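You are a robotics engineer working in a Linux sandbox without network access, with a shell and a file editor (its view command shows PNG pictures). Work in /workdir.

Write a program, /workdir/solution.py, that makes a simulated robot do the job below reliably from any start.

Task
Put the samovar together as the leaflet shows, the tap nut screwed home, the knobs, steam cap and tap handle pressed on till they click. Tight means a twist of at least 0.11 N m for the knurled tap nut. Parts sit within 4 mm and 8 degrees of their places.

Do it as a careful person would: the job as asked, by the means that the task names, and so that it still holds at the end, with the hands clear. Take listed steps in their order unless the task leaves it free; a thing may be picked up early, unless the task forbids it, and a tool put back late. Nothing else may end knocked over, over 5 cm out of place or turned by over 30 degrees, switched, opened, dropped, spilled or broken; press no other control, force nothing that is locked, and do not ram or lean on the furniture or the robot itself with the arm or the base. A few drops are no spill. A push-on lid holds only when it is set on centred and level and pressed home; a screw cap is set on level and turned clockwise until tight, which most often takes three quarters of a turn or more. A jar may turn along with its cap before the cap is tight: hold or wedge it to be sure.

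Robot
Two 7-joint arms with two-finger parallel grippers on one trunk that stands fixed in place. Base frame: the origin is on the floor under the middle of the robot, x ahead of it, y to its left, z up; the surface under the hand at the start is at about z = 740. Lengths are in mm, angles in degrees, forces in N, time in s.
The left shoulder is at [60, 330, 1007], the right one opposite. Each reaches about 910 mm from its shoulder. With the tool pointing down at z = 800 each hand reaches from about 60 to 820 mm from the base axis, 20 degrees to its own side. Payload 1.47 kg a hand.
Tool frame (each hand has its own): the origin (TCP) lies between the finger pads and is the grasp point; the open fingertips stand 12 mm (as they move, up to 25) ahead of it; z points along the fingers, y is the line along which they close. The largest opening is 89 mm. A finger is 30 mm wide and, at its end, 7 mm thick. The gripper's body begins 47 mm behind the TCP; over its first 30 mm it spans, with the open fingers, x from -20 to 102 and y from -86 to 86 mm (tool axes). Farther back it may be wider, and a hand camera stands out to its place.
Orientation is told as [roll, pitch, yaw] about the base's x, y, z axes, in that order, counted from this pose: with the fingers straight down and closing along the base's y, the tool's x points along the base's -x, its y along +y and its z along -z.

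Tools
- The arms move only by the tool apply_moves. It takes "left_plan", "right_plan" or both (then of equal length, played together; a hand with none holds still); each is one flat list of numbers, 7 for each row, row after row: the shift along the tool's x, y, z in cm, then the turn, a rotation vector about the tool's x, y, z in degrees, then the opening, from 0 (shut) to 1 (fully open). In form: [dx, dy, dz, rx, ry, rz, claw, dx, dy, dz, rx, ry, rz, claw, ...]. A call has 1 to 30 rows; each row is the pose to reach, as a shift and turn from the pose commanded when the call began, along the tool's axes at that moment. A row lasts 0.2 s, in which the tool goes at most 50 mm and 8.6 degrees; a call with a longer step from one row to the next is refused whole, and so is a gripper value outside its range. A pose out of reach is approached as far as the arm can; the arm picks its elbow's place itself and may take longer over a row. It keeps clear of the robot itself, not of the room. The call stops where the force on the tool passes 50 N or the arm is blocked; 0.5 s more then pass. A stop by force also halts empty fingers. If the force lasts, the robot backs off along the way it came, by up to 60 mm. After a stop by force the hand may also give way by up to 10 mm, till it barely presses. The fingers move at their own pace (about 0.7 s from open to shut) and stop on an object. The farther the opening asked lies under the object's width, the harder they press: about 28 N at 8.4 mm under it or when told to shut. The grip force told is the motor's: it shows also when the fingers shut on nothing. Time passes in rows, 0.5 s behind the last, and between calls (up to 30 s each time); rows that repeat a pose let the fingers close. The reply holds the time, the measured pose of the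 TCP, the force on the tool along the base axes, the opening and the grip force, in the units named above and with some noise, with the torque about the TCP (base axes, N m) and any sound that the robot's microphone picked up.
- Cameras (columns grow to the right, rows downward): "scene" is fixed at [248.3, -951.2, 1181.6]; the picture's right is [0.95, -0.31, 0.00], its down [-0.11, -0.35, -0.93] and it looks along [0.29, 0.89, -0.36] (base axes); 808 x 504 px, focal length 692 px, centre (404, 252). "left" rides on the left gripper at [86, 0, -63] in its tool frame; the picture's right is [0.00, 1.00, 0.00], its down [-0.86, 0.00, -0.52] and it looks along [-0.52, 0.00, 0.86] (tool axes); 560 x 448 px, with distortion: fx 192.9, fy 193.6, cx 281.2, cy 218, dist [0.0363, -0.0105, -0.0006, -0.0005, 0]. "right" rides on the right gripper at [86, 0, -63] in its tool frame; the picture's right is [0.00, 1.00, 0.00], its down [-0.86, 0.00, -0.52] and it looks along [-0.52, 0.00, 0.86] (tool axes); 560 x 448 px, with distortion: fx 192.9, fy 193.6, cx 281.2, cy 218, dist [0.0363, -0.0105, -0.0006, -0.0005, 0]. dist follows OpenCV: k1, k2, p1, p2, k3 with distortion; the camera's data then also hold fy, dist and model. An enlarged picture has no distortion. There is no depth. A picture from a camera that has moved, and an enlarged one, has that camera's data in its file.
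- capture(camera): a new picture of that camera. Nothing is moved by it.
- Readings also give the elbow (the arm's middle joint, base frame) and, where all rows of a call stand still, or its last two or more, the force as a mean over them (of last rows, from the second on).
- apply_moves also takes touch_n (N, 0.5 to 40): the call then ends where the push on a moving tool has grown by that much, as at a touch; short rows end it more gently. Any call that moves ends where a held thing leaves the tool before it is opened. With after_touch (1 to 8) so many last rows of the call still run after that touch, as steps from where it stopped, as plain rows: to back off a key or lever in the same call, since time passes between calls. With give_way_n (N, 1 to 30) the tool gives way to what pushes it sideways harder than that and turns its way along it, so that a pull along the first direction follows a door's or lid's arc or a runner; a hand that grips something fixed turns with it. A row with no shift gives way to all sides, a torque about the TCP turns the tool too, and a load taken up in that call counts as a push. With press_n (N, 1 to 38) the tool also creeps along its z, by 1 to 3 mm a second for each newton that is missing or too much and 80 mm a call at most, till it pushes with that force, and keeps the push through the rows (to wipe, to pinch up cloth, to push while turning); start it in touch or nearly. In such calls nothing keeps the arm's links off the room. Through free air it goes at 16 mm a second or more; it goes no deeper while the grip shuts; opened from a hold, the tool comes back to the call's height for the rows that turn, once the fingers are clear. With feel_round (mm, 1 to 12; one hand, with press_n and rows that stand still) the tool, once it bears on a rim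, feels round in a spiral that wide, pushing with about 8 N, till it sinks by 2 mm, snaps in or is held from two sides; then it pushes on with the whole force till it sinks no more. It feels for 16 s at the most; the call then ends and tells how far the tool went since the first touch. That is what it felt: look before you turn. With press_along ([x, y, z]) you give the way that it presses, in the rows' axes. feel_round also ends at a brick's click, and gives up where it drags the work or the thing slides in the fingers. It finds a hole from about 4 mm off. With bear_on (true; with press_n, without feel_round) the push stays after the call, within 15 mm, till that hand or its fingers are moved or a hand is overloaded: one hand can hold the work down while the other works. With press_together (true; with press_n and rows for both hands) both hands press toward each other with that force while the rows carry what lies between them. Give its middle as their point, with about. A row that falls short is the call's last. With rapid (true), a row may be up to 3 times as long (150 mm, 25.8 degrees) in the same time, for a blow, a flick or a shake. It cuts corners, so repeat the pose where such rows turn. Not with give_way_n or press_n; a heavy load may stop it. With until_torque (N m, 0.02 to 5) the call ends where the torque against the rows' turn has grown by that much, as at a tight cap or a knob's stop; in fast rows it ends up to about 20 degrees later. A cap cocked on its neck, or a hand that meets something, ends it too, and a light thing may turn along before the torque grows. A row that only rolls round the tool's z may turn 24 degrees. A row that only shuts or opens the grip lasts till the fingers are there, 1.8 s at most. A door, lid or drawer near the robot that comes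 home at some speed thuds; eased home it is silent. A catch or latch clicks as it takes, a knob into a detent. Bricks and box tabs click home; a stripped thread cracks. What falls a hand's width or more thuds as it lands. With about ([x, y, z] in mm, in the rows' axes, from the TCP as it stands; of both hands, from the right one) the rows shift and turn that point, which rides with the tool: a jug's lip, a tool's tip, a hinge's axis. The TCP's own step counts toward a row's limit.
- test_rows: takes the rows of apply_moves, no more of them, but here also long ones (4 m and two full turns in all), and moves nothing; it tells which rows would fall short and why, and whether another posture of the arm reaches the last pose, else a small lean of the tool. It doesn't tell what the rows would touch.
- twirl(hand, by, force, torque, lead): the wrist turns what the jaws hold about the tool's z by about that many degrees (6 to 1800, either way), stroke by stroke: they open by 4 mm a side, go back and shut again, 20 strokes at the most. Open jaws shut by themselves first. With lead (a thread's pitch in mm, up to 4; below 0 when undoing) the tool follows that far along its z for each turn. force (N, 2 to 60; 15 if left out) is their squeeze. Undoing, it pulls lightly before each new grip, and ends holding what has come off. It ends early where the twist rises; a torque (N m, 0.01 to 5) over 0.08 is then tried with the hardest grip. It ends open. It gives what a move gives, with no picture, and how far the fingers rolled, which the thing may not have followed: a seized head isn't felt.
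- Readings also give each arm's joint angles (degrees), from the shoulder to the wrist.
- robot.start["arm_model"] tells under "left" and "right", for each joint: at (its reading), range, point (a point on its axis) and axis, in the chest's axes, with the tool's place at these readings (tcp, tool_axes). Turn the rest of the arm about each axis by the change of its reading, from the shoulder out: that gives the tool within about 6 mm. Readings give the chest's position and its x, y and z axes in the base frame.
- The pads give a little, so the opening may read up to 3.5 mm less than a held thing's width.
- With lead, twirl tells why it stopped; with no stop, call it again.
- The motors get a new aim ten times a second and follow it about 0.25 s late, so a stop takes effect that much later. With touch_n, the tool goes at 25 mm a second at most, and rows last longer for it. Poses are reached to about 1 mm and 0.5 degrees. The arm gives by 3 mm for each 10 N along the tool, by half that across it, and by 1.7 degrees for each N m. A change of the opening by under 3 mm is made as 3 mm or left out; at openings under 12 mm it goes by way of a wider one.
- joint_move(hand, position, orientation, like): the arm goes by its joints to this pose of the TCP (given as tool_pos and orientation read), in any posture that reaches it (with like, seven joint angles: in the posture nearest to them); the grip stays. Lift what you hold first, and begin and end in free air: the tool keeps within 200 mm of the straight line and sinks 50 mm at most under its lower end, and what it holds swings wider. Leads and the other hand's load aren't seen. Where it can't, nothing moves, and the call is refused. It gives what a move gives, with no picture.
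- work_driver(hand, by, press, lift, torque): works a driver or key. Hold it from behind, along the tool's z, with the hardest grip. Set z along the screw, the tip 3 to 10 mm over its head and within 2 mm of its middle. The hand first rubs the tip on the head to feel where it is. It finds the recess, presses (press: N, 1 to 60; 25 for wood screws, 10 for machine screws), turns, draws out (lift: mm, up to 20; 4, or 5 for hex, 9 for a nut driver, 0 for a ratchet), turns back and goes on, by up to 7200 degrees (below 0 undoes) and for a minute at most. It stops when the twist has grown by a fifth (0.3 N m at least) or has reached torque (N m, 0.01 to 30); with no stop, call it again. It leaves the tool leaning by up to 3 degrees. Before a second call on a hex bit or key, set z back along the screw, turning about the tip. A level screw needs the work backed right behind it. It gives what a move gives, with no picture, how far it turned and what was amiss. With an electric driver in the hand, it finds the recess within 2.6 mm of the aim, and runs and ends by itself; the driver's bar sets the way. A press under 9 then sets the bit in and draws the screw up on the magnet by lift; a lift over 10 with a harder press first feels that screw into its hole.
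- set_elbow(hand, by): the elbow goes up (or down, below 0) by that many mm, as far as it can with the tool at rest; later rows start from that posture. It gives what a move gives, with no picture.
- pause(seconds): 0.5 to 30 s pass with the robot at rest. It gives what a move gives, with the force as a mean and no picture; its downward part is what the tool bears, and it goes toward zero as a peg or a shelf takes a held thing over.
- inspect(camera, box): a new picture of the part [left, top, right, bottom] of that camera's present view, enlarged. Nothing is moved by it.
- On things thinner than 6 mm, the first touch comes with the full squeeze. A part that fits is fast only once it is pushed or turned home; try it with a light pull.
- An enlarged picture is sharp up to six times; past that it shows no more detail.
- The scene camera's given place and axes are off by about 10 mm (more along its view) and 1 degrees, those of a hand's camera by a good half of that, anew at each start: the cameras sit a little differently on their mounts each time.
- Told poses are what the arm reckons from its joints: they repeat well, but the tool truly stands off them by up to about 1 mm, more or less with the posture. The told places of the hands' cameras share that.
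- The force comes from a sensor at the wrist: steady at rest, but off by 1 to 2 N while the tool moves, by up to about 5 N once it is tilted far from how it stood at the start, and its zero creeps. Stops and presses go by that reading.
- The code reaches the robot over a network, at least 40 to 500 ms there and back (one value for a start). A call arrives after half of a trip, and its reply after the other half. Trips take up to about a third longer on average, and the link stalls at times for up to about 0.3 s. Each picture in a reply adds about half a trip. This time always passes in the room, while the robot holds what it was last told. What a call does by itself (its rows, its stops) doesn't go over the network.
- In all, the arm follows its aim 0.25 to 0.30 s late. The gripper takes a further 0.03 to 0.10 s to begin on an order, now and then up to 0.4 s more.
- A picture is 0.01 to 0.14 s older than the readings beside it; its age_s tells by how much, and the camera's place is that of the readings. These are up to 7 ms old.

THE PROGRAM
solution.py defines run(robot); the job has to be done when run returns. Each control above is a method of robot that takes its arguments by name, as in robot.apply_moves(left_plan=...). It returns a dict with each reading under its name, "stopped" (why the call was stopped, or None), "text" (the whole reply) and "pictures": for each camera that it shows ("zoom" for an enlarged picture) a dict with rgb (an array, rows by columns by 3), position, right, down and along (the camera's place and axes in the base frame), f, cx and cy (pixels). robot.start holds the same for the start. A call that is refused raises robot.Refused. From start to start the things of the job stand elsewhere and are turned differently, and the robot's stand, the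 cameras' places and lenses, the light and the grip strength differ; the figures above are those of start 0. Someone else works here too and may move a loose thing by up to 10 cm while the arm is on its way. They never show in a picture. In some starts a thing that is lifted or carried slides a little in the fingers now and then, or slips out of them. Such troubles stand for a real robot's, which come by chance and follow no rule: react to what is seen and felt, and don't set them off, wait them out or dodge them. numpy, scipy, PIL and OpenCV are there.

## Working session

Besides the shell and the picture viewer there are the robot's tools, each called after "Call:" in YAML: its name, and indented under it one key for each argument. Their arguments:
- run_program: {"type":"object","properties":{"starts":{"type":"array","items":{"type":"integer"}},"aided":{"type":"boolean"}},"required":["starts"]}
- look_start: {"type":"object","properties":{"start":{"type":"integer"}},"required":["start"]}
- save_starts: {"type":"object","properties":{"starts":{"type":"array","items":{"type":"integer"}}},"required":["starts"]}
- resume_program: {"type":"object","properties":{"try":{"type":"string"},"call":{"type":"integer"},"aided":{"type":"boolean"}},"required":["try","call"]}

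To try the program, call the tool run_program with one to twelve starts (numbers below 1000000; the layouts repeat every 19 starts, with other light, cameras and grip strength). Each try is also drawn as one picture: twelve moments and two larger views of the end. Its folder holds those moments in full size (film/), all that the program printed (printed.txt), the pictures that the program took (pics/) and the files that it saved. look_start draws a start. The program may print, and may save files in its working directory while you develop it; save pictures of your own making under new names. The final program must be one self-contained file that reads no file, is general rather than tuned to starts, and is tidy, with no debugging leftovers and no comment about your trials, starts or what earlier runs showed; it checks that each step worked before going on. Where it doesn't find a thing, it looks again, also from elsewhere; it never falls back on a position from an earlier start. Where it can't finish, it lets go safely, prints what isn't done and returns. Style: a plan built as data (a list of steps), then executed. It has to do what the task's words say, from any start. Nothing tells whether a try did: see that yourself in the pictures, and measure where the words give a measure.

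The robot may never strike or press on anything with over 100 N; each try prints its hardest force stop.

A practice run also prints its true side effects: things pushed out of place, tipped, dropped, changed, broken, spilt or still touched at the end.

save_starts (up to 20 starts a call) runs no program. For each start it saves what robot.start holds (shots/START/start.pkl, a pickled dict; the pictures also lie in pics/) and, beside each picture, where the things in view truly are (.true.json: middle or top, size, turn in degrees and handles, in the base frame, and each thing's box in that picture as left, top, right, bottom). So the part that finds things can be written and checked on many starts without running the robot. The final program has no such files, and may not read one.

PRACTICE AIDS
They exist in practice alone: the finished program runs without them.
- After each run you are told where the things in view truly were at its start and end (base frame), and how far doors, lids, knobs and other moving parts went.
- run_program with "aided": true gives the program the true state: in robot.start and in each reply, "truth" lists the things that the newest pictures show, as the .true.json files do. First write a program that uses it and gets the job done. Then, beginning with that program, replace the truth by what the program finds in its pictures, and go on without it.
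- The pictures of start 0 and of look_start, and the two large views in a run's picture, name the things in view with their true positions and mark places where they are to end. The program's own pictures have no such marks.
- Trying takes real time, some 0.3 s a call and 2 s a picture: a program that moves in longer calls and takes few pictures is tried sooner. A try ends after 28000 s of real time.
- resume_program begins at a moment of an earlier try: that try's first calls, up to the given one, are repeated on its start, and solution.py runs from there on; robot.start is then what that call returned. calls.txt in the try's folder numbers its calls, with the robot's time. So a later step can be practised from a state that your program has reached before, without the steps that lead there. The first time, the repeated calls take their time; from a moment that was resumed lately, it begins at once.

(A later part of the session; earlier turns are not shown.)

View /workdir/start0/pics/000_scene.png

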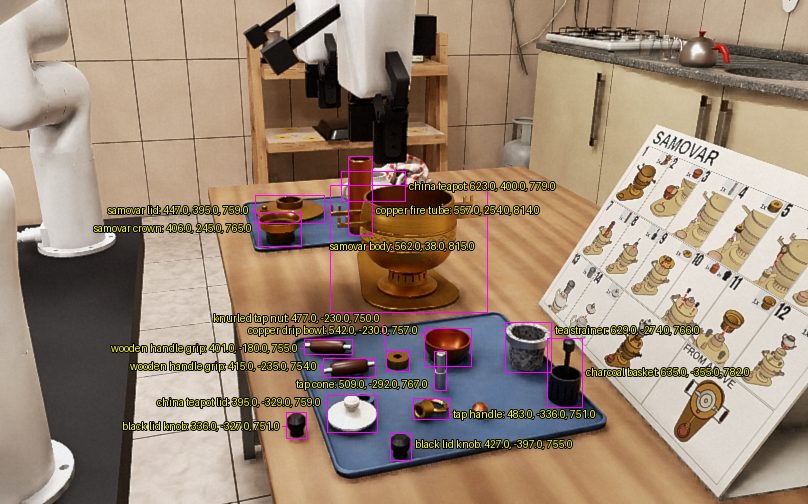

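```bash
cd /workdir && ls runs/008_start18 | head -80 | tr '\n' ' '; echo; cut -c1-230 runs/008_start18/log.txt | sed -n 30,140p
```

```text
calls.txt film film.png log.txt o046_1_survey_grip.jpg o046_1_survey_grip.pk o046_2_survey_grip.jpg o046_2_survey_grip.pk o046_3_survey_taphandle.jpg o046_3_survey_taphandle.pk o060_4_pick_dripbowl.jpg o060_4_pick_dripbowl.pk o066_5_see_held_dripbowl.jpg o066_5_see_held_dripbowl.pk o066_6_see_guide_body.jpg o066_6_see_guide_body.pk o068_7_see_held_dripbowl.jpg o068_7_see_held_dripbowl.pk o068_8_see_guide_body.jpg o068_8_see_guide_body.pk o070_10_see_guide_body.jpg o070_10_see_guide_body.pk o070_9_see_held_dripbowl.jpg o070_9_see_held_dripbowl.pk o075_11_check_dripbowl.jpg o075_11_check_dripbowl.pk o077_12_pick_tapcone.jpg o077_12_pick_tapcone.pk o083_13_see_held_tapcone.jpg o083_13_see_held_tapcone.pk o083_14_see_guide_body.jpg o083_14_see_guide_body.pk o085_15_see_held_tapcone.jpg o085_15_see_held_tapcone.pk o085_16_see_guide_body.jpg o085_16_see_guide_body.pk o087_17_see_held_tapcone.jpg o087_17_see_held_tapcone.pk o087_18_see_guide_body.jpg o087_18_see_guide_body.pk o092_19_check_tapcone.jpg o092_19_check_tapcone.pk o094_20_pick_grip.jpg o094_20_pick_grip.pk o100_21_see_held_grip.jpg o100_21_see_held_grip.pk o100_22_see_guide_body.jpg o100_22_see_guide_body.pk o102_23_see_held_grip.jpg o102_23_see_held_grip.pk o102_24_see_guide_body.jpg o102_24_see_guide_body.pk o104_25_see_held_grip.jpg o104_25_see_held_grip.pk o104_26_see_guide_body.jpg o104_26_see_guide_body.pk o109_27_check_grip.jpg o109_27_check_grip.pk o111_28_pick_grip.jpg o111_28_pick_grip.pk o117_29_see_held_grip.jpg o117_29_see_held_grip.pk o117_30_see_guide_body.jpg o117_30_see_guide_body.pk o119_31_see_held_grip.jpg o119_31_see_held_grip.pk o119_32_see_guide_body.jpg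 o119_32_see_guide_body.pk o121_33_see_held_grip.jpg o121_33_see_held_grip.pk o121_34_see_guide_body.jpg o121_34_see_guide_body.pk o127_35_check_grip.jpg o127_35_check_grip.pk o130_36_pick_firetube.jpg o130_36_pick_firetube.pk o136_37_see_held_firetube.jpg o136_37_see_held_firetube.pk o136_38_see_guide_body.jpg o136_38_see_guide_body.pk 
[46 61s r123]   see survey grip 0.62 moved [-3.27  0.46 -0.99 -4.65 -0.79 -1.25] at [ 284.6  -227.4   750.16] lean 86.3 err (array([ 0.52,  1.46, -1.86]), 0, -90.0)
[46 61s r123]   see survey tap handle 0.75 moved [ 1.25  0.47  0.88  2.46 -0.46  0.99] at [ 466.31 -390.03  754.7 ] lean 103.5 err (array([ 0.54,  0.07, -1.31]), 103, -113.0)
[47 94s r148]     r 13  [404.1, -2.8, 1059.2] [0.0, 9.8, 111.0] F [0.3, 0.0, -0.1] Tz -0.01 w 88.8 0.0 j7 119.2 
[49 98s r152]     r 15  [391.0, -30.0, 1058.1] [0.3, 10.0, -158.8] F [0.0, 0.3, -0.2] Tz -0.01 w 88.8 0.1 j7 20.5 
[50 98s r159]   search body [0.78 0.16 0.11 0.09] [469.73 -28.79 738.85] lean 0 (array([-0.32,  0.49, -1.19]), 0, -88.0)
[51 106s r165]     r 0 {'seconds': 0.5} [391.0, -30.0, 1058.2] [0.3, 10.0, -158.8] F [0.1, 0.5, -0.1] Tz -0.02 w 88.8 0.0 j7 20.5 
[52 106s r166] [ 86.65  -0.76 -63.42]
[53 108s r167]     r 0 {'seconds': 0.5} [391.0, -30.0, 1058.2] [0.3, 10.0, -158.8] F [0.1, 0.6, -0.1] Tz -0.02 w 88.8 0.1 j7 20.5 
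[54 108s r167] [ 86.55  -0.8  -63.34]
[55 109s r168]     r 0 {'seconds': 0.5} [391.0, -30.0, 1058.2] [0.3, 10.0, -158.8] F [-0.2, 0.6, -0.1] Tz -0.01 w 88.8 0.1 j7 20.5 
[56 109s r169] [ 86.55  -0.8  -63.34]
[57 110s r170]     r 0 {'seconds': 0.5} [391.0, -30.0, 1058.2] [0.3, 10.0, -158.8] F [-0.1, 0.3, -0.1] Tz -0.01 w 88.8 0.1 j7 20.5 
[58 110s r170] [ 86.65  -0.76 -63.42]
[58 110s r170] == state drip bowl
[58 110s r170] mounts [ -0.4    5.2  -12.7   -0.25   0.38   0.25] [ 6.11 -4.15  1.86 -0.54  0.29  0.12]
[58 110s r174]   plan drip bowl right cost 3.4 pitch 10 open 80
[58 110s r180]   plan drip bowl left cost 3.8 pitch 10 open 80
[59 123s r190]     r 12  [404.7, -290.7, 801.4] [-0.1, 9.9, -178.4] F [-0.3, 0.3, -0.5] Tz 0.0 w 80.1 0.1 j7 8.7 
[60 123s r191]   see pick drip bowl 0.95 moved [-0.45  0.68 -0.12 -0.13 -0.06  3.35] at [ 411.06 -290.17  743.88] lean 0.2 err (array([0.04, 0.86, 0.38]), 0, -2.0)
[61 124s r192]     r 2  [403.6, -290.1, 795.1] [-0.1, 9.9, -178.4] F [-0.1, 0.3, -0.2] Tz -0.01 w 80.1 0.1 j7 8.9 
[62 126s r193]     r 2 {'touch_n': 8.0} [403.7, -290.0, 785.6] [0.1, 10.4, -178.4] F [0.2, -0.1, -0.3] Tz 0.0 w 80.1 0.1 j7 10.0 
[63 128s r195]     r 1  [403.7, -289.9, 785.8] [0.1, 10.4, -178.4] F [-0.1, 0.3, 0.0] Tz 0.01 w 57.7 27.9 j7 10.0 
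[64 129s r197]     r 2  [403.6, -290.3, 800.6] [0.1, 10.4, -178.4] F [0.0, 0.4, -1.0] Tz -0.02 w 57.7 27.5 j7 9.6 
[65 133s r204]     r 17  [298.5, -35.8, 791.1] [0.1, 10.3, -134.6] F [0.2, 0.2, -1.2] Tz 0.01 w 57.7 27.8 j7 9.1 
[66 133s r205]   see see_held drip bowl 0.96 moved [-0.17 -0.26  0.02  0.23  0.1   0.  ] at [303.23 -29.87 749.16] lean 0.1 err (array([ 0.2 ,  1.12, -0.34]), 0, 41.0)
[66 133s r205]   see see_guide body 0.94 moved [-0.21 -0.75  0.47 -0.01  0.02  0.07] at [469.52 -29.55 739.32] lean 0.1 err (array([-0.51, -0.32, -0.7 ]), 0, -88.0)
[67 135s r207]     r 3  [322.9, -38.2, 793.1] [0.1, 10.3, -134.6] F [-0.1, 0.1, -1.1] Tz 0.0 w 57.7 27.5 j7 5.4 
[68 135s r208]   see see_held drip bowl 0.94 moved [-0.03 -0.03  0.   -0.02  0.04 -0.  ] at [327.55 -32.27 751.18] lean 0.1 err (array([-0.47,  0.72, -0.32]), 0, 41.0)
[68 135s r208]   see see_guide body 0.97 moved [-0.12 -1.    0.48  0.08  0.03 -0.76] at [469.4  -30.55 739.8 ] lean 0.0 err (array([-0.6, -0.7, -0.2]), 0, -88.0)
[69 136s r210]     r 3  [322.2, -36.6, 793.0] [0.4, 9.9, -134.1] F [0.0, 0.0, -0.9] Tz 0.0 w 57.7 27.5 j7 5.7 
[70 136s r211]   see see_held drip bowl 0.96 moved [-0.    0.02  0.01  0.02 -0.02  0.  ] at [326.65 -30.91 750.83] lean 0.4 err (array([-0.33,  1.19, -0.67]), 1, 42.0)
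[70 136s r211]   see see_guide body 0.96 moved [-0.02 -0.08 -0.07 -0.04 -0.02  0.02] at [469.38 -30.64 739.72] lean 0.0 err (array([-0.64, -0.76, -0.29]), 0, -88.0)
[70 136s r211]   proud 7.14
[71 138s r213]     r 3 {'touch_n': 3.0} [321.4, -36.4, 787.7] [0.4, 9.9, -134.1] F [0.1, 0.2, -0.7] Tz 0.0 w 57.7 27.5 j7 6.7 stopped in row 3 (right hand): the force on the tool changed by as much as was asked; the commanded pose
[71 138s r213]   proud 2.07
[72 155s r244]     r 4 {'press_n': 8.0, 'press_along': '.', 'feel_round': 3.0} [320.4, -38.1, 785.9] [-0.2, 10.9, -131.5] F [0.3, 1.1, 7.8] Tz -0.03 w 57.7 27.5 j7 0.3 the right tool went since the first touch: [-1.0, -1.8, -1.4]
[73 157s r246]     r 1  [320.4, -38.3, 785.8] [-0.3, 10.9, -131.6] F [-0.3, 0.2, -0.5] Tz -0.01 w 69.2 0.0 j7 0.3 
[74 158s r247]     r 3  [318.3, -39.8, 811.4] [0.0, 10.0, -131.5] F [-0.2, 0.2, -0.7] Tz 0.0 w 69.2 0.1 j7 -2.1 
[75 158s r248]   see check drip bowl 0.96 moved [ 0.26  0.72  1.51 -0.75 -0.01  0.1 ] at [325.48 -31.79 745.59] lean 0.2 err (array([ 0.45,  0.2 , -0.91]), 0, 43.0)
[75 158s r248] == state tap cone
[75 158s r248]   plan tap cone right cost 0.8 pitch 0 open 32
[76 164s r254]     r 20  [401.9, -449.3, 826.8] [-0.1, 0.0, 156.8] F [0.0, 0.2, -0.5] Tz 0.0 w 32.5 0.0 j7 5.5 
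[77 164s r255]   see pick tap cone 0.96 moved [ 1.63  0.39  0.   -0.19 -0.06 -0.05] at [ 404.42 -448.17  744.  ] lean 0.4 err (array([ 0.34,  0.97, -0.  ]), 0, -136.0)
[78 165s r256]     r 2  [404.2, -447.3, 820.6] [0.4, 0.5, 156.8] F [-0.1, 0.1, -0.6] Tz 0.0 w 32.5 0.1 j7 6.5 
[79 167s r257]     r 2 {'touch_n': 8.0} [404.3, -447.5, 798.3] [0.4, 0.5, 156.8] F [0.0, 0.3, -0.3] Tz 0.01 w 32.5 0.1 j7 5.6 
[80 168s r259]     r 1  [404.3, -447.6, 798.3] [0.4, 0.0, 156.8] F [-0.2, 0.3, -0.3] Tz 0.01 w 10.1 27.8 j7 5.5 
[81 169s r261]     r 2  [404.8, -447.9, 813.2] [0.4, 0.0, 156.8] F [-0.2, 0.6, -0.9] Tz 0.0 w 10.1 28.1 j7 6.1 
[82 174s r268]     r 19  [351.2, -31.3, 891.0] [0.1, 0.0, -135.1] F [0.0, 0.3, -1.0] Tz 0.01 w 10.1 28.2 j7 -0.5 
[83 174s r269]   see see_held tap cone 0.8 moved [ 0.42 -0.32  0.19 -0.58 -0.5  -0.01] at [351.57 -30.44 837.21] lean 0.9 err (array([0.27, 0.73, 0.2 ]), 1, -68.0)
[83 174s r270]   see see_guide body 0.92 moved [-0.1   1.   -0.1  -0.02 -0.09  0.5 ] at [469.28 -29.64 739.63] lean 0.1 err (array([-0.85, -0.21, -0.47]), 0, -89.0)
[84 176s r271]     r 3  [351.4, -31.3, 889.0] [-0.3, -0.2, -135.1] F [0.2, 0.5, -0.6] Tz 0.01 w 10.1 27.9 j7 -0.9 
[85 176s r272]   see see_held tap cone 0.8 moved [ 0.05  0.08  0.15 -0.03  0.06 -0.  ] at [351.33 -30.29 835.19] lean 0.3 err (array([0.24, 0.82, 0.18]), 0, -68.0)
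[85 176s r272]   see see_guide body 0.96 moved [ 0.04  0.89  0.01 -0.01 -0.01  0.44] at [469.33 -28.75 739.63] lean 0.1 err (array([-0.81,  0.28, -0.47]), 0, -89.0)
[86 178s r274]     r 3  [351.0, -32.4, 889.2] [-0.3, -0.2, -135.1] F [-0.4, 0.6, -0.7] Tz 0.0 w 10.1 28.0 j7 -1.0 
[87 178s r275]   see see_held tap cone 0.78 moved [ 0.02  0.06  0.11 -0.02  0.06 -0.  ] at [350.95 -31.27 834.82] lean 0.3 err (array([-0.11,  0.85, -0.18]), 0, -68.0)
[87 178s r275]   see see_guide body 0.95 moved [ 0.05  0.65 -0.05 -0.03 -0.02  0.33] at [469.37 -28.1  739.58] lean 0.2 err (array([-0.78,  0.66, -0.54]), 0, -89.0)
[87 178s r275]   proud 29.51
[88 180s r278]     r 8 {'touch_n': 3.0} [351.0, -32.7, 880.3] [-0.4, -0.1, -135.1] F [0.0, 0.6, -0.7] Tz 0.0 w 10.1 28.1 j7 -1.0 stopped in row 4 (right hand): the force on the tool changed by as much as was asked; the commanded p
[88 180s r278]   proud 21.13
[89 189s r295]     r 4 {'press_n': 8.0, 'press_along': '.', 'feel_round': 3.0} [350.6, -32.0, 859.9] [-0.2, 0.2, -134.9] F [0.4, 0.1, -0.3] Tz 0.0 w 10.1 27.7 j7 0.0 the right tool went since the first touch: [-0.8, 0.2, -0.3]|sto
[90 190s r296]     r 1  [350.6, -32.1, 859.9] [-0.2, 0.2, -134.9] F [-0.1, 0.2, -0.3] Tz 0.0 w 21.6 0.0 j7 0.0 
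[91 192s r297]     r 3  [350.5, -31.6, 890.3] [-0.1, 0.2, -134.9] F [0.0, 0.4, -0.5] Tz -0.01 w 21.6 0.0 j7 -1.1 
[92 192s r298]   see check tap cone 0.97 moved [-0.24  1.03  0.02  0.26 -0.13  0.01] at [351.05 -30.59 806.07] lean 0.7 err (array([-0.2 ,  1.3 ,  0.07]), 0, -67.0)
[92 192s r298] == state nut
[92 192s r298] == state grip
[92 192s r298]   plan grip right cost 1.1 pitch 90 open 40
[92 192s r299]   plan grip left cost 1.3 pitch 90 open 40
[93 196s r303]     r 13  [313.8, -284.2, 801.6] [-0.1, 4.7, 178.4] F [-0.3, 0.4, -0.3] Tz 0.0 w 39.5 0.0 j7 10.1 
[94 196s r303]   see pick grip 0.76 moved [-0.02  0.32  0.04  0.01  1.06  1.12] at [ 345.96 -284.33  754.98] lean 93.6 err (array([ 0.02,  1.01, -0.96]), 0, -90.0)
[95 197s r305]     r 2  [313.3, -283.9, 793.8] [0.0, 3.6, 179.0] F [0.0, 0.1, -0.4] Tz 0.0 w 39.5 0.0 j7 9.8 
[96 199s r306]     r 2 {'touch_n': 8.0} [313.9, -283.5, 772.7] [0.0, 3.6, 179.5] F [-0.2, 0.4, -0.1] Tz 0.0 w 39.5 0.0 j7 9.6 
[97 200s r309]     r 1  [313.9, -283.5, 772.7] [0.0, 3.6, 179.5] F [-0.1, 0.2, -0.3] Tz 0.0 w 17.9 28.0 j7 9.6 
[98 201s r311]     r 2  [313.9, -283.5, 787.6] [0.0, 3.6, 179.5] F [-0.2, 0.5, -1.0] Tz -0.01 w 17.9 27.7 j7 9.4 
[99 206s r318]     r 20  [466.2, 77.0, 907.1] [0.2, 0.1, -178.2] F [-0.1, 0.3, -0.7] Tz 0.0 w 17.9 27.5 j7 51.1 
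[100 206s r319]   see see_held grip 0.62 moved [-1.07 -0.36  0.03 -0.01  0.25 -0.44] at [496.18  78.46 887.47] lean 89.9 err (array([-0.81,  0.77, -0.49]), 5, -88.0)
[100 206s r319]   see see_guide body 0.73 moved [-0.81  0.36  0.28  0.08  0.01 -0.25] at [468.57 -27.74 739.85] lean 0.1 err (array([-1.58,  1.16, -0.26]), 0, -88.0)
[101 208s r321]     r 3  [466.8, 75.2, 908.0] [0.2, 0.1, -178.2] F [-0.1, 0.5, -0.4] Tz 0.0 w 17.9 27.7 j7 50.9 
[102 208s r322]   see see_held grip 0.62 moved [ 0.04  0.    0.03  0.   -0.   -0.01] at [496.49  77.05 888.43] lean 89.9 err (array([-1.51,  1.37, -0.52]), 5, -88.0)
[102 208s r322]   see see_guide body 0.81 moved [-0.06  0.22  0.31  0.04  0.   -0.43] at [468.51 -27.51 740.16] lean 0.1 err (array([-1.65,  1.74,  0.05]), 0, -88.0)
[103 210s r324]     r 3  [468.4, 75.8, 909.1] [0.3, 0.6, -178.7] F [0.0, 0.6, -0.9] Tz 0.0 w 17.9 28.2 j7 51.6 
[104 210s r325]   see see_held grip 0.64 moved [ 0.01  0.02  0.04  0.   -0.03  0.01] at [498.47  77.35 889.72] lean 90.4 err (array([-1.53,  0.94, -0.49]), 4, -89.0)
[104 210s r325]   see see_guide body 0.8 moved [ 0.18 -0.01  0.19 -0.02 -0.01  0.01] at [468.69 -27.52 740.36] lean 0.1 err (array([-1.48,  1.74,  0.23]), 0, -88.0)
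[105 211s r327]     r 3  [468.4, 75.8, 909.1] [0.2, 0.1, -178.7] F [-0.2, 0.5, -0.7] Tz 0.01 w 17.9 27.9 j7 51.3 
[105 211s r327]   proud 18.28
[106 213s r330]     r 5 {'touch_n': 3.0} [468.2, 75.5, 890.5] [0.2, 0.1, -178.7] F [-0.3, 0.3, -0.1] Tz 0.0 w 17.9 27.8 j7 51.7 stopped in row 5 (right hand): the force on the tool changed by as much as was asked; the commanded po
[106 213s r330]   proud -0.32
[107 214s r332]     r 1  [468.2, 75.6, 890.5] [0.2, 0.1, -178.7] F [0.0, 0.1, -0.5] Tz 0.0 w 30.5 0.1 j7 51.7 
[108 216s r333]     r 3  [468.1, 75.7, 920.5] [0.2, 0.1, -178.7] F [0.0, 0.4, -0.7] Tz 0.0 w 30.5 0.0 j7 51.0 
[109 216s r334]   see check grip 0.73 moved [ 2.95  1.05 -0.26  0.   -0.01  0.05] at [501.05  76.78 870.7 ] lean 89.9 err (array([2.05, 1.36, 0.76]), 11, -89.0)
[109 216s r334] == state grip
[109 216s r334]   plan grip right cost 1.6 pitch 90 open 40
[109 216s r334]   plan grip left cost 1.8 pitch 90 open 40
[110 221s r340]     r 18  [313.6, -228.3, 800.1] [0.1, 3.6, 177.7] F [0.0, 0.3, -0.5] Tz 0.0 w 40.3 0.2 j7 20.9 
[111 221s r340]   see pick grip 0.8 moved [-1.94  0.3  -0.32  0.02  1.44  1.24] at [ 282.66 -227.1   749.84] lean 87.8 err (array([-1.36,  1.43, -2.95]), 0, -90.0)
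[112 222s r341]     r 2  [312.7, -227.6, 792.1] [-0.2, 2.7, 179.3] F [-0.4, 0.5, -0.5] Tz 0.0 w 40.3 0.0 j7 18.9 
[113 224s r343]     r 2 {'touch_n': 8.0} [313.1, -227.9, 770.6] [0.1, 2.1, 179.2] F [-0.1, 0.3, -0.5] Tz 0.0 w 40.3 0.0 j7 19.9 
[114 225s r345]     r 1  [313.1, -228.1, 772.1] [0.1, 2.0, 179.2] F [-0.9, -0.3, 3.7] Tz 0.0 w 17.9 27.7 j7 19.9 
[115 226s r347]     r 2  [312.9, -227.0, 785.9] [0.1, 2.1, 179.2] F [-0.2, 0.5, -1.1] Tz 0.0 w 17.9 28.4 j7 19.3 
[116 230s r352]     r 13  [471.2, -132.7, 909.4] [0.3, 0.0, -179.3] F [0.0, 0.3, -1.1] Tz 0.0 w 17.9 28.0 j7 25.7 
[117 230s r353]   see see_held grip 0.6 moved [-1.53  0.01  0.51 -0.01  0.96 -0.47] at [ 438.73 -132.01  888.75] lean 90.7 err (array([-3.27,  1.09, -3.63]), 2, -89.0)
[117 230s r353]   see see_guide body 0.76 moved [ 2.87  0.04 -0.21 -0.05 -0.01  0.17] at [471.56 -27.49 740.14] lean 0.2 err (array([1.38, 1.68, 0.01]), 0, -88.0)
[118 231s r355]     r 3  [473.9, -132.5, 910.8] [0.0, 0.6, -178.8] F [0.0, 0.5, -0.9] Tz 0.0 w 17.9 28.1 j7 25.0 
[119 231s r356]   see see_held grip 0.65 moved [ 0.31  0.2   0.34  0.   -0.11 -0.17] at [ 442.07 -131.8   890.09] lean 90.0 err (array([-2.93,  1.48, -3.89]), 2, -89.0)
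[119 231s r356]   see see_guide body 0.76 moved [-0.18 -0.28 -0.01 -0.08 -0.01  0.05] at [471.38 -27.76 740.14] lean 0.2 err (array([ 1.19,  1.46, -0.01]), 0, -88.0)
[120 233s r358]     r 3  [473.2, -132.2, 909.8] [0.0, 0.6, -178.3] F [-0.1, 0.5, -0.7] Tz 0.0 w 17.9 27.7 j7 24.6 
[121 233s r359]   see see_held grip 0.7 moved [-0.03  0.26  0.62 -0.01  0.65 -0.27] at [ 441.16 -131.53  889.62] lean 90.6 err (array([-2.84,  0.89, -3.72]), 2, -88.0)
[121 233s r359]   see see_guide body 0.79 moved [ 0.03 -0.14 -0.15 -0.05 -0.01  0.05] at [471.41 -27.91 739.98] lean 0.2 err (array([ 1.21,  1.33, -0.17]), 0, -88.0)
[122 235s r361]     r 3  [474.0, -132.4, 909.7] [0.4, 1.6, -177.8] F [0.0, 0.6, -0.8] Tz -0.01 w 17.9 27.6 j7 24.7 
[122 235s r361]   proud 17.94
[123 236s r363]     r 5 {'touch_n': 3.0} [473.6, -132.5, 900.7] [0.4, 1.5, -177.8] F [-1.3, 0.1, -0.1] Tz -0.01 w 17.9 28.4 j7 24.9 stopped in row 4 (right hand): the force on the tool changed by as much as was asked; the commande
[123 236s r363]   proud 8.94
```

```bash
cd /workdir && cut -c1-200 runs/008_start18/log.txt | sed -n 141,400p | grep -v "^\[[0-9]* [0-9]*s r[0-9]*\]     [lr] [0-9]*  \[" | sed 's/array//; s/stopped in row.*//' | cut -c1-175 | grep -v "plan "
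```

```text
[124 240s r369]     r 4 {'press_n': 8.0, 'press_along': '.', 'feel_round': 3.0} [472.3, -132.8, 887.1] [0.3, 2.1, -178.5] F [-0.2, 0.1, 0.4] Tz 0.0 w 17.6 28.1 j7 26.1 the rig
[127 242s r372]   see check grip 0.81 moved [ 3.44  0.59  1.65  0.03 -2.36  0.39] at [ 444.06 -132.64  867.86] lean 86.8 err (([ 0.01,  0.86, -0.42]), 11, -88.0)
[127 242s r372] == state fire tube
[130 252s r383]   see pick fire tube 0.81 moved [-0.25 -0.34 -0.21 -0.05 -0.18  2.85] at [529.87 188.55 743.79] lean 0.1 err (([-0.12, -0.32, -0.21]), 0, -94.0)
[132 255s r386]     l 2 {'touch_n': 8.0} [529.8, 188.5, 882.7] [0.1, -0.1, -81.1] F [-0.6, 0.5, 0.0] Tz 0.0 w 64.1 0.0 j7 123.4 
[136 262s r396]   see see_held fire tube 0.81 moved [-0.19  0.11 -0.44  0.07 -0.16  0.  ] at [472.32 -27.98 806.53] lean 0.5 err (([-0.28, -1.08, -0.48]), 0, -117.0)
[136 262s r396]   see see_guide body 0.8 moved [-1.64 -1.11 -0.28  0.04  0.08  0.65] at [469.78 -29.02 739.7 ] lean 0.2 err (([-0.32, -0.45, -0.38]), 0, -88.0)
[138 264s r400]   see see_held fire tube 0.84 moved [ 0.02  0.07 -0.04  0.05 -0.   -0.  ] at [468.83 -29.18 808.02] lean 0.3 err (([ 0.02, -0.93, -0.99]), 0, -117.0)
[138 264s r400]   see see_guide body 0.81 moved [-0.07 -0.13 -0.05  0.01  0.06  0.05] at [469.71 -29.15 739.65] lean 0.1 err (([-0.31, -0.64, -0.37]), 0, -88.0)
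[140 265s r403]   see see_held fire tube 0.83 moved [-0.01 -0.06 -0.03 -0.   -0.01  0.  ] at [470.62 -29.8  807.44] lean 0.5 err (([ 0.22, -0.35, -0.56]), 0, -117.0)
[140 265s r403]   see see_guide body 0.79 moved [-0.25 -0.04  0.08 -0.01  0.04 -0.02] at [469.46 -29.19 739.73] lean 0.1 err (([-0.51, -0.65, -0.27]), 0, -88.0)
[141 267s r405]   proud 21.86
[142 269s r409]     l 6 {'touch_n': 3.0} [469.4, -28.4, 930.5] [-0.4, -0.3, -103.9] F [-0.2, 0.5, -2.0] Tz 0.0 w 40.9 27.5 j7 130.9 
[142 269s r409]   proud 5.46
[143 286s r450]     l 4 {'press_n': 8.0, 'press_along': '.', 'feel_round': 3.0} [469.8, -31.4, 929.4] [0.2, -0.5, -104.5] F [1.0, 1.7, 4.6] Tz 0.03 w 40.3 27.1 j7 129.4 the le
[146 289s r455]   see check fire tube 0.79 moved [-0.06  1.85  1.4   0.12  0.34  0.04] at [470.12 -29.56 791.48] lean 0.1 err (([ 0.03, -0.65, -0.52]), 0, -119.0)
[146 289s r455] == state basket
[149 311s r488]   see pick basket 0.84 moved [ 0.46  2.42  0.13 -0.51 -0.44  3.15] at [ 506.5  -233.35  744.13] lean 0.6 err (([1.16, 0.82, 0.13]), 0, -90.0)
[151 314s r490]     r 2 {'touch_n': 8.0} [505.4, -233.3, 831.7] [0.0, 0.5, 173.4] F [-0.2, 0.4, -0.4] Tz 0.01 w 34.4 0.0 j7 20.2 
[155 320s r501]   see see_held basket 0.73 moved [-0.02 -1.08 -0.31 -0.58 -0.43  0.27] at [469.45 -29.44 942.83] lean 1.2 err (([-0.03,  1.22, -0.17]), 1, -68.0)
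[155 320s r501]   see see_guide fire tube 0.81 moved [-0.33  0.46 -0.11 -0.21 -0.08 -0.01] at [469.79 -29.1  791.37] lean 0.2 err (([-0.4 ,  0.07, -0.63]), 0, -119.0)
[157 321s r504]   see see_held basket 0.69 moved [-0.12 -0.03 -0.17 -0.02  0.03 -0.01] at [469.1  -28.54 943.07] lean 0.2 err (([ 0.15,  0.6 , -0.93]), 1, -68.0)
[157 321s r504]   see see_guide fire tube 0.82 moved [-0.    0.1  -0.12 -0.05 -0.04 -0.  ] at [469.79 -28.99 791.26] lean 0.3 err (([-0.45,  0.24, -0.74]), 0, -119.0)
[157 321s r504]   proud 71.81
[158 324s r508]     r 18 {'touch_n': 3.0} [470.7, -29.5, 1010.9] [-0.8, -0.4, -164.7] F [-0.2, 0.6, -0.6] Tz 0.0 w 12.9 28.2 j7 21.9 
[158 324s r508]   proud 51.48
[159 344s r564]     r 4 {'press_n': 8.0, 'press_along': '.', 'feel_round': 3.0} [473.0, -27.8, 957.2] [-0.9, 0.0, -163.6] F [-1.7, 0.5, 6.0] Tz -0.01 w 12.9 27.5 j7 21.2 the r
[162 347s r571]   see check basket 0.55 moved [-1.36  0.34  0.88 -0.15 -0.63 -0.01] at [471.4  -27.3  869.91] lean 0.9 err (([ 0.81,  0.73, -0.09]), 0, -64.0)
[162 347s r571] == state lid
[165 356s r581]   see pick lid 0.79 moved [ 0.28  0.52  0.37 -0.22  0.04  0.11] at [352.76 334.41 744.37] lean 0.2 err (([-0.21,  0.46,  0.37]), 0, -91.0)
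[167 358s r583]     l 2 {'touch_n': 8.0} [352.6, 334.6, 785.0] [0.2, -0.2, -91.0] F [-0.5, 0.4, 0.0] Tz 0.0 w 74.5 0.0 j7 82.4 
[171 366s r598]   see see_guide body 0.82 moved [ 0.23  0.37 -0.03  0.06  0.03 -0.  ] at [469.69 -28.82 739.7 ] lean 0.1 err (([-0.25, -0.36, -0.27]), 0, -88.0)
[173 368s r602]   see see_held lid 0.79 moved [-0.56  0.41 -0.3   0.01  0.05  0.13] at [470.28 -28.17 952.71] lean 0.2 err (([ 0.23, -0.2 ,  0.71]), 0, -89.0)
[175 370s r605]   see see_held lid 0.78 moved [ 0.03 -0.02 -0.01 -0.01 -0.01 -0.  ] at [469.51 -28.74 953.2 ] lean 0.3 err (([0.5 , 0.35, 0.2 ]), 0, -89.0)
[175 370s r605]   proud 68.50
[176 375s r614]     l 17 {'touch_n': 3.0} [469.3, -28.1, 925.1] [0.4, -0.3, -88.8] F [-0.6, 0.4, -2.0] Tz 0.0 w 52.1 27.5 j7 144.1 
[176 375s r614]   proud -0.63
[179 377s r618]   see check lid 0.83 moved [ 0.64 -0.65  0.08  0.09  0.05 -0.11] at [469.58 -28.61 884.14] lean 0.2 err (([ 0.61, -0.56,  0.14]), 0, -89.0)
[179 377s r618] == state steam cap
[182 387s r627]   see pick steam cap 0.99 moved [ 0.62  1.57 -0.18 -0.16  0.07 -0.07] at [ 359.68 -417.66  743.82] lean 0.2 err 
[184 390s r629]     r 2 {'touch_n': 8.0} [360.1, -417.4, 771.8] [0.2, -0.2, 140.9] F [-0.5, 0.7, -0.4] Tz 0.01 w 38.9 0.0 j7 24.6 
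[188 397s r638]   see see_held steam cap 0.97 moved [ 0.17 -0.07  0.18 -0.04 -0.11 -0.  ] at [420.52 -27.99 913.74] lean 0.4 err 
[188 397s r638]   see see_guide lid 0.81 moved [-0.44  0.88 -0.09 -0.02 -0.04 -0.66] at [469.13 -27.73 884.05] lean 0.2 err (([0.16, 0.32, 0.05]), 0, -89.0)
[190 399s r640]   see see_held steam cap 0.97 moved [ 0.05  0.02  0.14  0.06 -0.01 -0.  ] at [419.37 -29.01 913.87] lean 0.4 err 
[190 399s r640]   see see_guide lid 0.83 moved [-0.1  -0.47 -0.05 -0.01 -0.04 -0.2 ] at [469.03 -28.21 884.  ] lean 0.2 err (([ 0.05, -0.15, -0.  ]), 0, -89.0)
[190 399s r640]   proud 17.83
[191 401s r643]     r 5 {'touch_n': 3.0} [419.8, -29.3, 926.0] [0.2, -0.6, -163.3] F [-0.2, 0.5, -0.3] Tz 0.02 w 16.8 28.3 j7 23.8 
[192 403s r649]     r 8 {'press_n': 36.0, 'press_along': '.'} [421.6, -28.1, 921.8] [0.5, 1.0, -163.4] F [-10.1, -7.4, 36.2] Tz -0.12 w 16.5 27.8 j7 25.1 
[195 406s r655]   see check steam cap 0.79 moved [-2.66  0.49  1.51  0.34 -1.07  0.04] at [419.69 -27.75 895.66] lean 2.6 err 
[195 406s r655] == state knob
[197 411s r660]   see pick knob 0.88 moved [ 0.16  1.1  -0.11 -0.06 -0.01  0.01] at [ 315.48 -403.53  743.89] lean 0.1 err (([ 0.47,  0.48, -0.11]), 0, -143.0)
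[199 414s r662]     r 2 {'touch_n': 8.0} [315.0, -403.8, 774.2] [0.2, 0.2, -167.6] F [-0.3, 0.7, -0.6] Tz 0.0 w 41.7 0.0 j7 -22.1 
[203 422s r670]   see see_held knob 0.89 moved [ 0.4   0.51  0.78  0.94 -0.74  0.06] at [468.39  24.95 916.98] lean 1.2 err (([0.25, 1.76, 0.98]), 0, -80.0)
[203 422s r670]   see see_guide lid 0.85 moved [ 0.45  0.48  0.07 -0.   -0.04 -0.95] at [469.49 -27.73 884.07] lean 0.2 err (([-1.51,  0.33,  0.07]), 0, -89.0)
[205 424s r673]   see see_held knob 0.88 moved [-0.03  0.25  0.29 -0.05  0.24 -0.  ] at [469.93  24.2  915.13] lean 0.5 err (([-0.07,  2.3 ,  1.13]), 2, -80.0)
[205 424s r673]   see see_guide lid 0.84 moved [-0.22  0.19 -0.01 -0.01 -0.02 -0.08] at [469.27 -27.54 884.06] lean 0.2 err (([-1.73,  0.53,  0.06]), 0, -89.0)
[207 426s r675]   see see_held knob 0.89 moved [-0.01 -0.01 -0.05  0.04 -0.07  0.  ] at [468.66  24.48 914.18] lean 0.3 err (([-0.29,  1.45,  1.18]), 1, -80.0)
[207 426s r675]   see see_guide lid 0.84 moved [-0.05 -0.2  -0.22  0.01 -0.    0.32] at [469.21 -27.73 883.84] lean 0.2 err (([-1.79,  0.33, -0.16]), 0, -89.0)
[208 427s r677]   proud 19.57
[209 429s r679]     r 6 {'touch_n': 3.0} [469.3, 23.6, 935.9] [-0.1, -1.4, -104.4] F [-0.5, 0.5, -0.8] Tz 0.01 w 19.9 28.0 j7 -31.7 
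[210 431s r684]     r 8 {'press_n': 36.0, 'press_along': '.'} [472.0, 26.6, 921.3] [1.0, -0.6, -104.3] F [-9.2, -5.7, 33.8] Tz 0.01 w 19.6 27.9 j7 -31.1 
[213 434s r692]   see check knob 0.36 moved [2.98 2.05 0.67 0.35 1.77 0.04] at [475.82  29.28 892.48] lean 0.6 err (([ 3.93,  5.22, -5.52]), 0, -81.0)
[213 434s r692] == state knob
[217 472s r739]   see pick knob 0.89 moved [-0.24 -2.36  0.25  0.    0.   -0.04] at [ 245.84 -263.53  740.25] lean 0.1 err (([ 0.83, -0.52,  0.25]), 0, -11.0)
[219 475s r741]     l 2 {'touch_n': 8.0} [238.7, -266.6, 773.4] [-0.2, 9.7, -157.7] F [-0.6, 0.5, 0.3] Tz -0.03 w 41.7 0.0 j7 89.5 
[223 482s r749]   see see_held knob 0.94 moved [-0.36  1.08  0.66  1.08 -0.17 -0.  ] at [469.77 -80.   916.24] lean 0.6 err (([0.74, 0.88, 1.24]), 0, 57.0)
[223 482s r749]   see see_guide lid 0.91 moved [ 1.88 -0.66 -0.08  0.03 -0.01 -0.5 ] at [471.09 -28.39 883.75] lean 0.2 err (([ 0.09, -0.34, -0.25]), 0, -91.0)
[225 483s r751]   see see_held knob 0.93 moved [-0.03  0.1   0.13  0.    0.1  -0.  ] at [470.74 -80.42 915.22] lean 0.4 err (([0.67, 1.58, 1.22]), 1, 57.0)
[225 483s r751]   see see_guide lid 0.9 moved [-0.02 -0.05 -0.07  0.01 -0.01 -0.19] at [471.07 -28.44 883.68] lean 0.2 err (([ 0.06, -0.39, -0.32]), 0, -91.0)
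[225 483s r751]   proud 19.36
[226 485s r754]     l 6 {'touch_n': 3.0} [470.7, -89.0, 941.0] [0.1, 8.5, -90.1] F [-0.3, 0.8, 0.1] Tz -0.01 w 19.6 28.0 j7 122.3 
[227 488s r760]     l 8 {'press_n': 36.0, 'press_along': '.'} [471.9, -90.3, 918.7] [0.2, 8.0, -89.9] F [-7.9, 3.9, 29.6] Tz 0.0 w 19.6 27.9 j7 121.5 heard: snap
[230 491s r767]   see check knob 0.37 moved [ 0.76 -1.4  -0.09 -1.28 -0.31 -0.02] at [472.38 -83.6  885.52] lean 1.9 err (([  0.26,  -3.26, -11.49]), 0, 59.0)
[230 491s r767] == state crown
[232 497s r772]   see pick crown 0.82 moved [-0.64  0.12  0.15 -0.24  0.12 -0.  ] at [337.47 182.13 744.15] lean 0.1 err (([-0.53, -0.82,  0.15]), 0, 45.0)
[234 500s r774]     l 2 {'touch_n': 8.0} [337.8, 181.9, 789.6] [-0.3, 0.0, -72.5] F [-0.6, 0.6, 0.0] Tz 0.0 w 88.8 0.2 j7 161.3 
[238 506s r781]   see see_held crown 0.82 moved [-0.35  0.59 -0.27  0.1   0.06 -0.01] at [467.82 -28.92 957.85] lean 0.4 err (([ 0.73,  0.2 , -0.15]), 0, 27.0)
[238 506s r782]   see see_guide fire tube 0.8 moved [ 1.63 -1.12  0.11  0.01 -0.01  0.  ] at [471.42 -30.12 791.37] lean 0.3 err (([ 1.16, -0.9 , -0.63]), 0, -118.0)
[240 508s r784]   see see_held crown 0.82 moved [-0.02 -0.01 -0.   -0.    0.01 -0.  ] at [471.67 -29.52 957.84] lean 0.4 err (([ 0.59, -0.39, -0.16]), 0, 27.0)
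[240 508s r784]   see see_guide fire tube 0.83 moved [ 0.18  0.05  0.1   0.01 -0.01  0.  ] at [471.6  -30.07 791.47] lean 0.3 err (([ 1.33, -0.86, -0.53]), 0, -118.0)
[242 510s r786]   see see_held crown 0.82 moved [-0.01 -0.    0.01 -0.01  0.    0.  ] at [470.29 -28.93 957.56] lean 0.4 err (([0.21, 0.2 , 0.56]), 0, 27.0)
[242 510s r786]   see see_guide fire tube 0.81 moved [-0.41  0.26  0.12  0.01 -0.01  0.  ] at [471.19 -29.81 791.59] lean 0.3 err (([ 0.91, -0.61, -0.41]), 0, -118.0)
[243 512s r787]   proud 35.10
[244 514s r790]     l 9 {'touch_n': 3.0} [470.7, -30.6, 966.1] [0.1, 0.2, -89.7] F [-0.8, 1.2, 0.3] Tz 0.01 w 75.6 28.0 j7 113.9 
[244 514s r790]   proud -1.40
[247 516s r793]   see check crown 0.81 moved [ 0.18 -0.26 -0.03 -0.2   0.27  1.8 ] at [470.67 -29.74 920.17] lean 0.0 err (([0.66, 0.27, 0.17]), 0, 27.0)
[247 516s r793] == state teapot
[249 521s r797]   see pick teapot 0.6 moved [ 0.18 -0.04  0.29 -0.31 -0.1  -0.56] at [522.   345.49 744.29] lean 0.2 err (([-0.1 ,  0.43,  0.29]), 0, 145.0)
[251 524s r799]     l 2 {'touch_n': 8.0} [522.4, 344.9, 825.5] [0.3, 0.3, -50.6] F [-0.7, 0.8, -0.1] Tz 0.0 w 76.4 0.1 j7 103.4 
[256 536s r814]   see see_guide crown 0.81 moved [ 0.18 -0.02 -0.17 -0.05 -0.01  0.  ] at [470.85 -29.76 920.  ] lean 0.1 err (([ 0.84,  0.27, -0.  ]), 0, 27.0)
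[258 538s r817]   see see_held teapot 0.55 moved [ 0.89  0.27  0.11  0.84 -0.88  0.3 ] at [471.52 -29.79 968.07] lean 0.9 err (([0.08, 0.9 , 0.07]), 0, -88.0)
[260 540s r819]   see see_held teapot 0.55 moved [-0.01  0.15 -0.    0.07 -0.09 -0.07] at [470.76 -29.8  967.92] lean 0.3 err (([-0.33,  1.07, -0.08]), 1, -89.0)
[260 540s r819]   proud 20.22
[261 542s r822]     l 6 {'touch_n': 3.0} [471.4, -28.4, 1034.1] [0.7, 1.1, 76.1] F [-0.8, 0.9, -2.2] Tz 0.0 w 52.1 28.3 j7 -75.5 
[261 542s r822]   proud 5.31
[262 559s r884]     l 4 {'press_n': 8.0, 'press_along': '.', 'feel_round': 3.0} [469.6, -29.0, 1033.2] [0.0, 1.5, 75.6] F [1.2, 0.5, 5.8] Tz 0.04 w 52.1 28.2 j7 -76.9 the left
[265 562s r890]   see check teapot 0.64 moved [-0.63  0.83  0.05  0.99  0.66 -0.08] at [469.32 -30.11 952.17] lean 0.7 err (([0.23, 0.45, 0.17]), 0, -89.0)
[265 562s r890] == state strainer
[268 573s r899]   see pick strainer 0.9 moved [-0.26  2.77  0.18 -0.14 -0.08 -1.69] at [ 504.82 -318.    744.18] lean 0.2 err (([-0.23,  1.04,  0.68]), 0, -90.0)
[270 576s r901]     r 2 {'touch_n': 8.0} [504.6, -318.4, 803.3] [0.1, 0.1, -146.0] F [0.1, 0.7, -0.7] Tz 0.01 w 74.8 0.0 j7 -35.0 
[274 583s r911]   see see_held strainer 0.86 moved [-0.24 -0.51 -0.03 -0.12  0.27  0.01] at [ 469.45  -30.26 1033.75] lean 0.7 err (([-0.51,  0.47,  0.25]), 1, -49.0)
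[274 583s r911]   see see_guide teapot 0.72 moved [ 0.16  1.13  0.49 -0.1  -0.08 -0.35] at [469.48 -28.98 952.66] lean 0.7 err (([0.34, 1.64, 0.66]), 0, -89.0)
[276 585s r914]   see see_held strainer 0.86 moved [-0.   -0.02  0.03 -0.03 -0.01  0.01] at [ 469.17  -29.89 1034.68] lean 0.6 err (([0.02, 0.93, 0.18]), 1, -49.0)
[276 585s r914]   see see_guide teapot 0.73 moved [ 0.31  0.15  0.15 -0.09 -0.05 -0.11] at [469.78 -28.84 952.81] lean 0.6 err (([0.62, 1.84, 0.81]), 0, -89.0)
[278 587s r916]   see see_held strainer 0.87 moved [-0.07 -0.08 -0.07 -0.05  0.06  0.01] at [ 469.3   -29.33 1034.49] lean 0.5 err (([-0.82,  0.5 , -0.01]), 1, -49.0)
[278 587s r916]   see see_guide teapot 0.72 moved [-0.13 -0.45  0.11 -0.09 -0.03 -0.14] at [469.65 -29.29 952.92] lean 0.5 err (([0.46, 1.45, 0.92]), 0, -89.0)
[279 589s r918]   proud 48.60
[280 592s r923]     r 13 {'touch_n': 3.0} [469.0, -31.1, 1045.8] [0.3, 0.8, -104.2] F [0.1, 0.5, -0.2] Tz 0.02 w 52.9 28.4 j7 -39.4 
[280 592s r923]   proud -0.50
[283 594s r927]   see check strainer 0.93 moved [-0.08  0.64  0.32 -0.44  0.   -0.  ] at [469.2  -30.05 986.74] lean 0.2 err (([0.12, 0.95, 1.24]), 0, -49.0)
[283 594s r927] == state teapot lid
[285 600s r932]   see pick teapot lid 0.94 moved [-0.58  2.77 -0.06 -0.2   0.18 -1.72] at [ 503.71 -408.22  743.94] lean 0.2 err (([-0.24,  0.81, -0.06]), 0, -90.0)
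[287 602s r934]     r 2 {'touch_n': 8.0} [504.2, -408.8, 786.3] [0.4, -0.3, 179.8] F [-0.1, 0.9, -0.7] Tz 0.02 w 38.9 0.1 j7 -13.2 
[291 610s r944]   see see_held teapot lid 0.91 moved [-0.18 -0.33  0.15 -0.1   0.01  0.02] at [ 467.42  -29.65 1050.27] lean 0.7 err (([-0.77,  0.31,  0.27]), 1, -44.0)
[291 610s r944]   see see_guide strainer 0.87 moved [-0.11 -0.18  0.15 -0.03  0.01 -0.  ] at [469.1  -30.23 986.89] lean 0.2 err (([0.02, 0.78, 1.39]), 0, -49.0)
[293 612s r946]   see see_held teapot lid 0.92 moved [ 0.03  0.02  0.04 -0.06 -0.08  0.03] at [ 468.96  -30.37 1050.3 ] lean 0.3 err (([-1.08,  0.68,  0.3 ]), 0, -44.0)
[293 612s r946]   see see_guide strainer 0.87 moved [-0.02  0.17  0.14 -0.03  0.01 -0.  ] at [469.08 -30.06 987.03] lean 0.2 err (([0.01, 0.96, 1.53]), 0, -49.0)
[295 614s r948]   see see_held teapot lid 0.91 moved [0.   0.01 0.01 0.   0.   0.02] at [ 468.96  -30.37 1050.31] lean 0.2 err (([-1.08,  0.69,  0.31]), 0, -44.0)
[295 614s r949]   see see_guide strainer 0.84 moved [-0.01  0.    0.11 -0.02  0.02 -0.  ] at [469.07 -30.05 987.14] lean 0.2 err (([0.01, 0.98, 1.64]), 0, -49.0)
[296 615s r950]   proud 22.91
[297 617s r954]     r 7 {'touch_n': 3.0} [469.8, -30.0, 1066.5] [0.3, -0.1, -134.2] F [0.4, 0.8, -0.6] Tz 0.01 w 16.0 27.8 j7 -8.6 
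[297 617s r954]   proud -1.89
[300 620s r957]   see check teapot lid 0.93 moved [-0.2   0.93 -0.23 -0.22  0.18  0.01] at [ 469.33  -29.72 1024.02] lean 0.4 err (([-0.65,  0.37,  0.02]), 0, -44.0)
[300 620s r957] == state end
```

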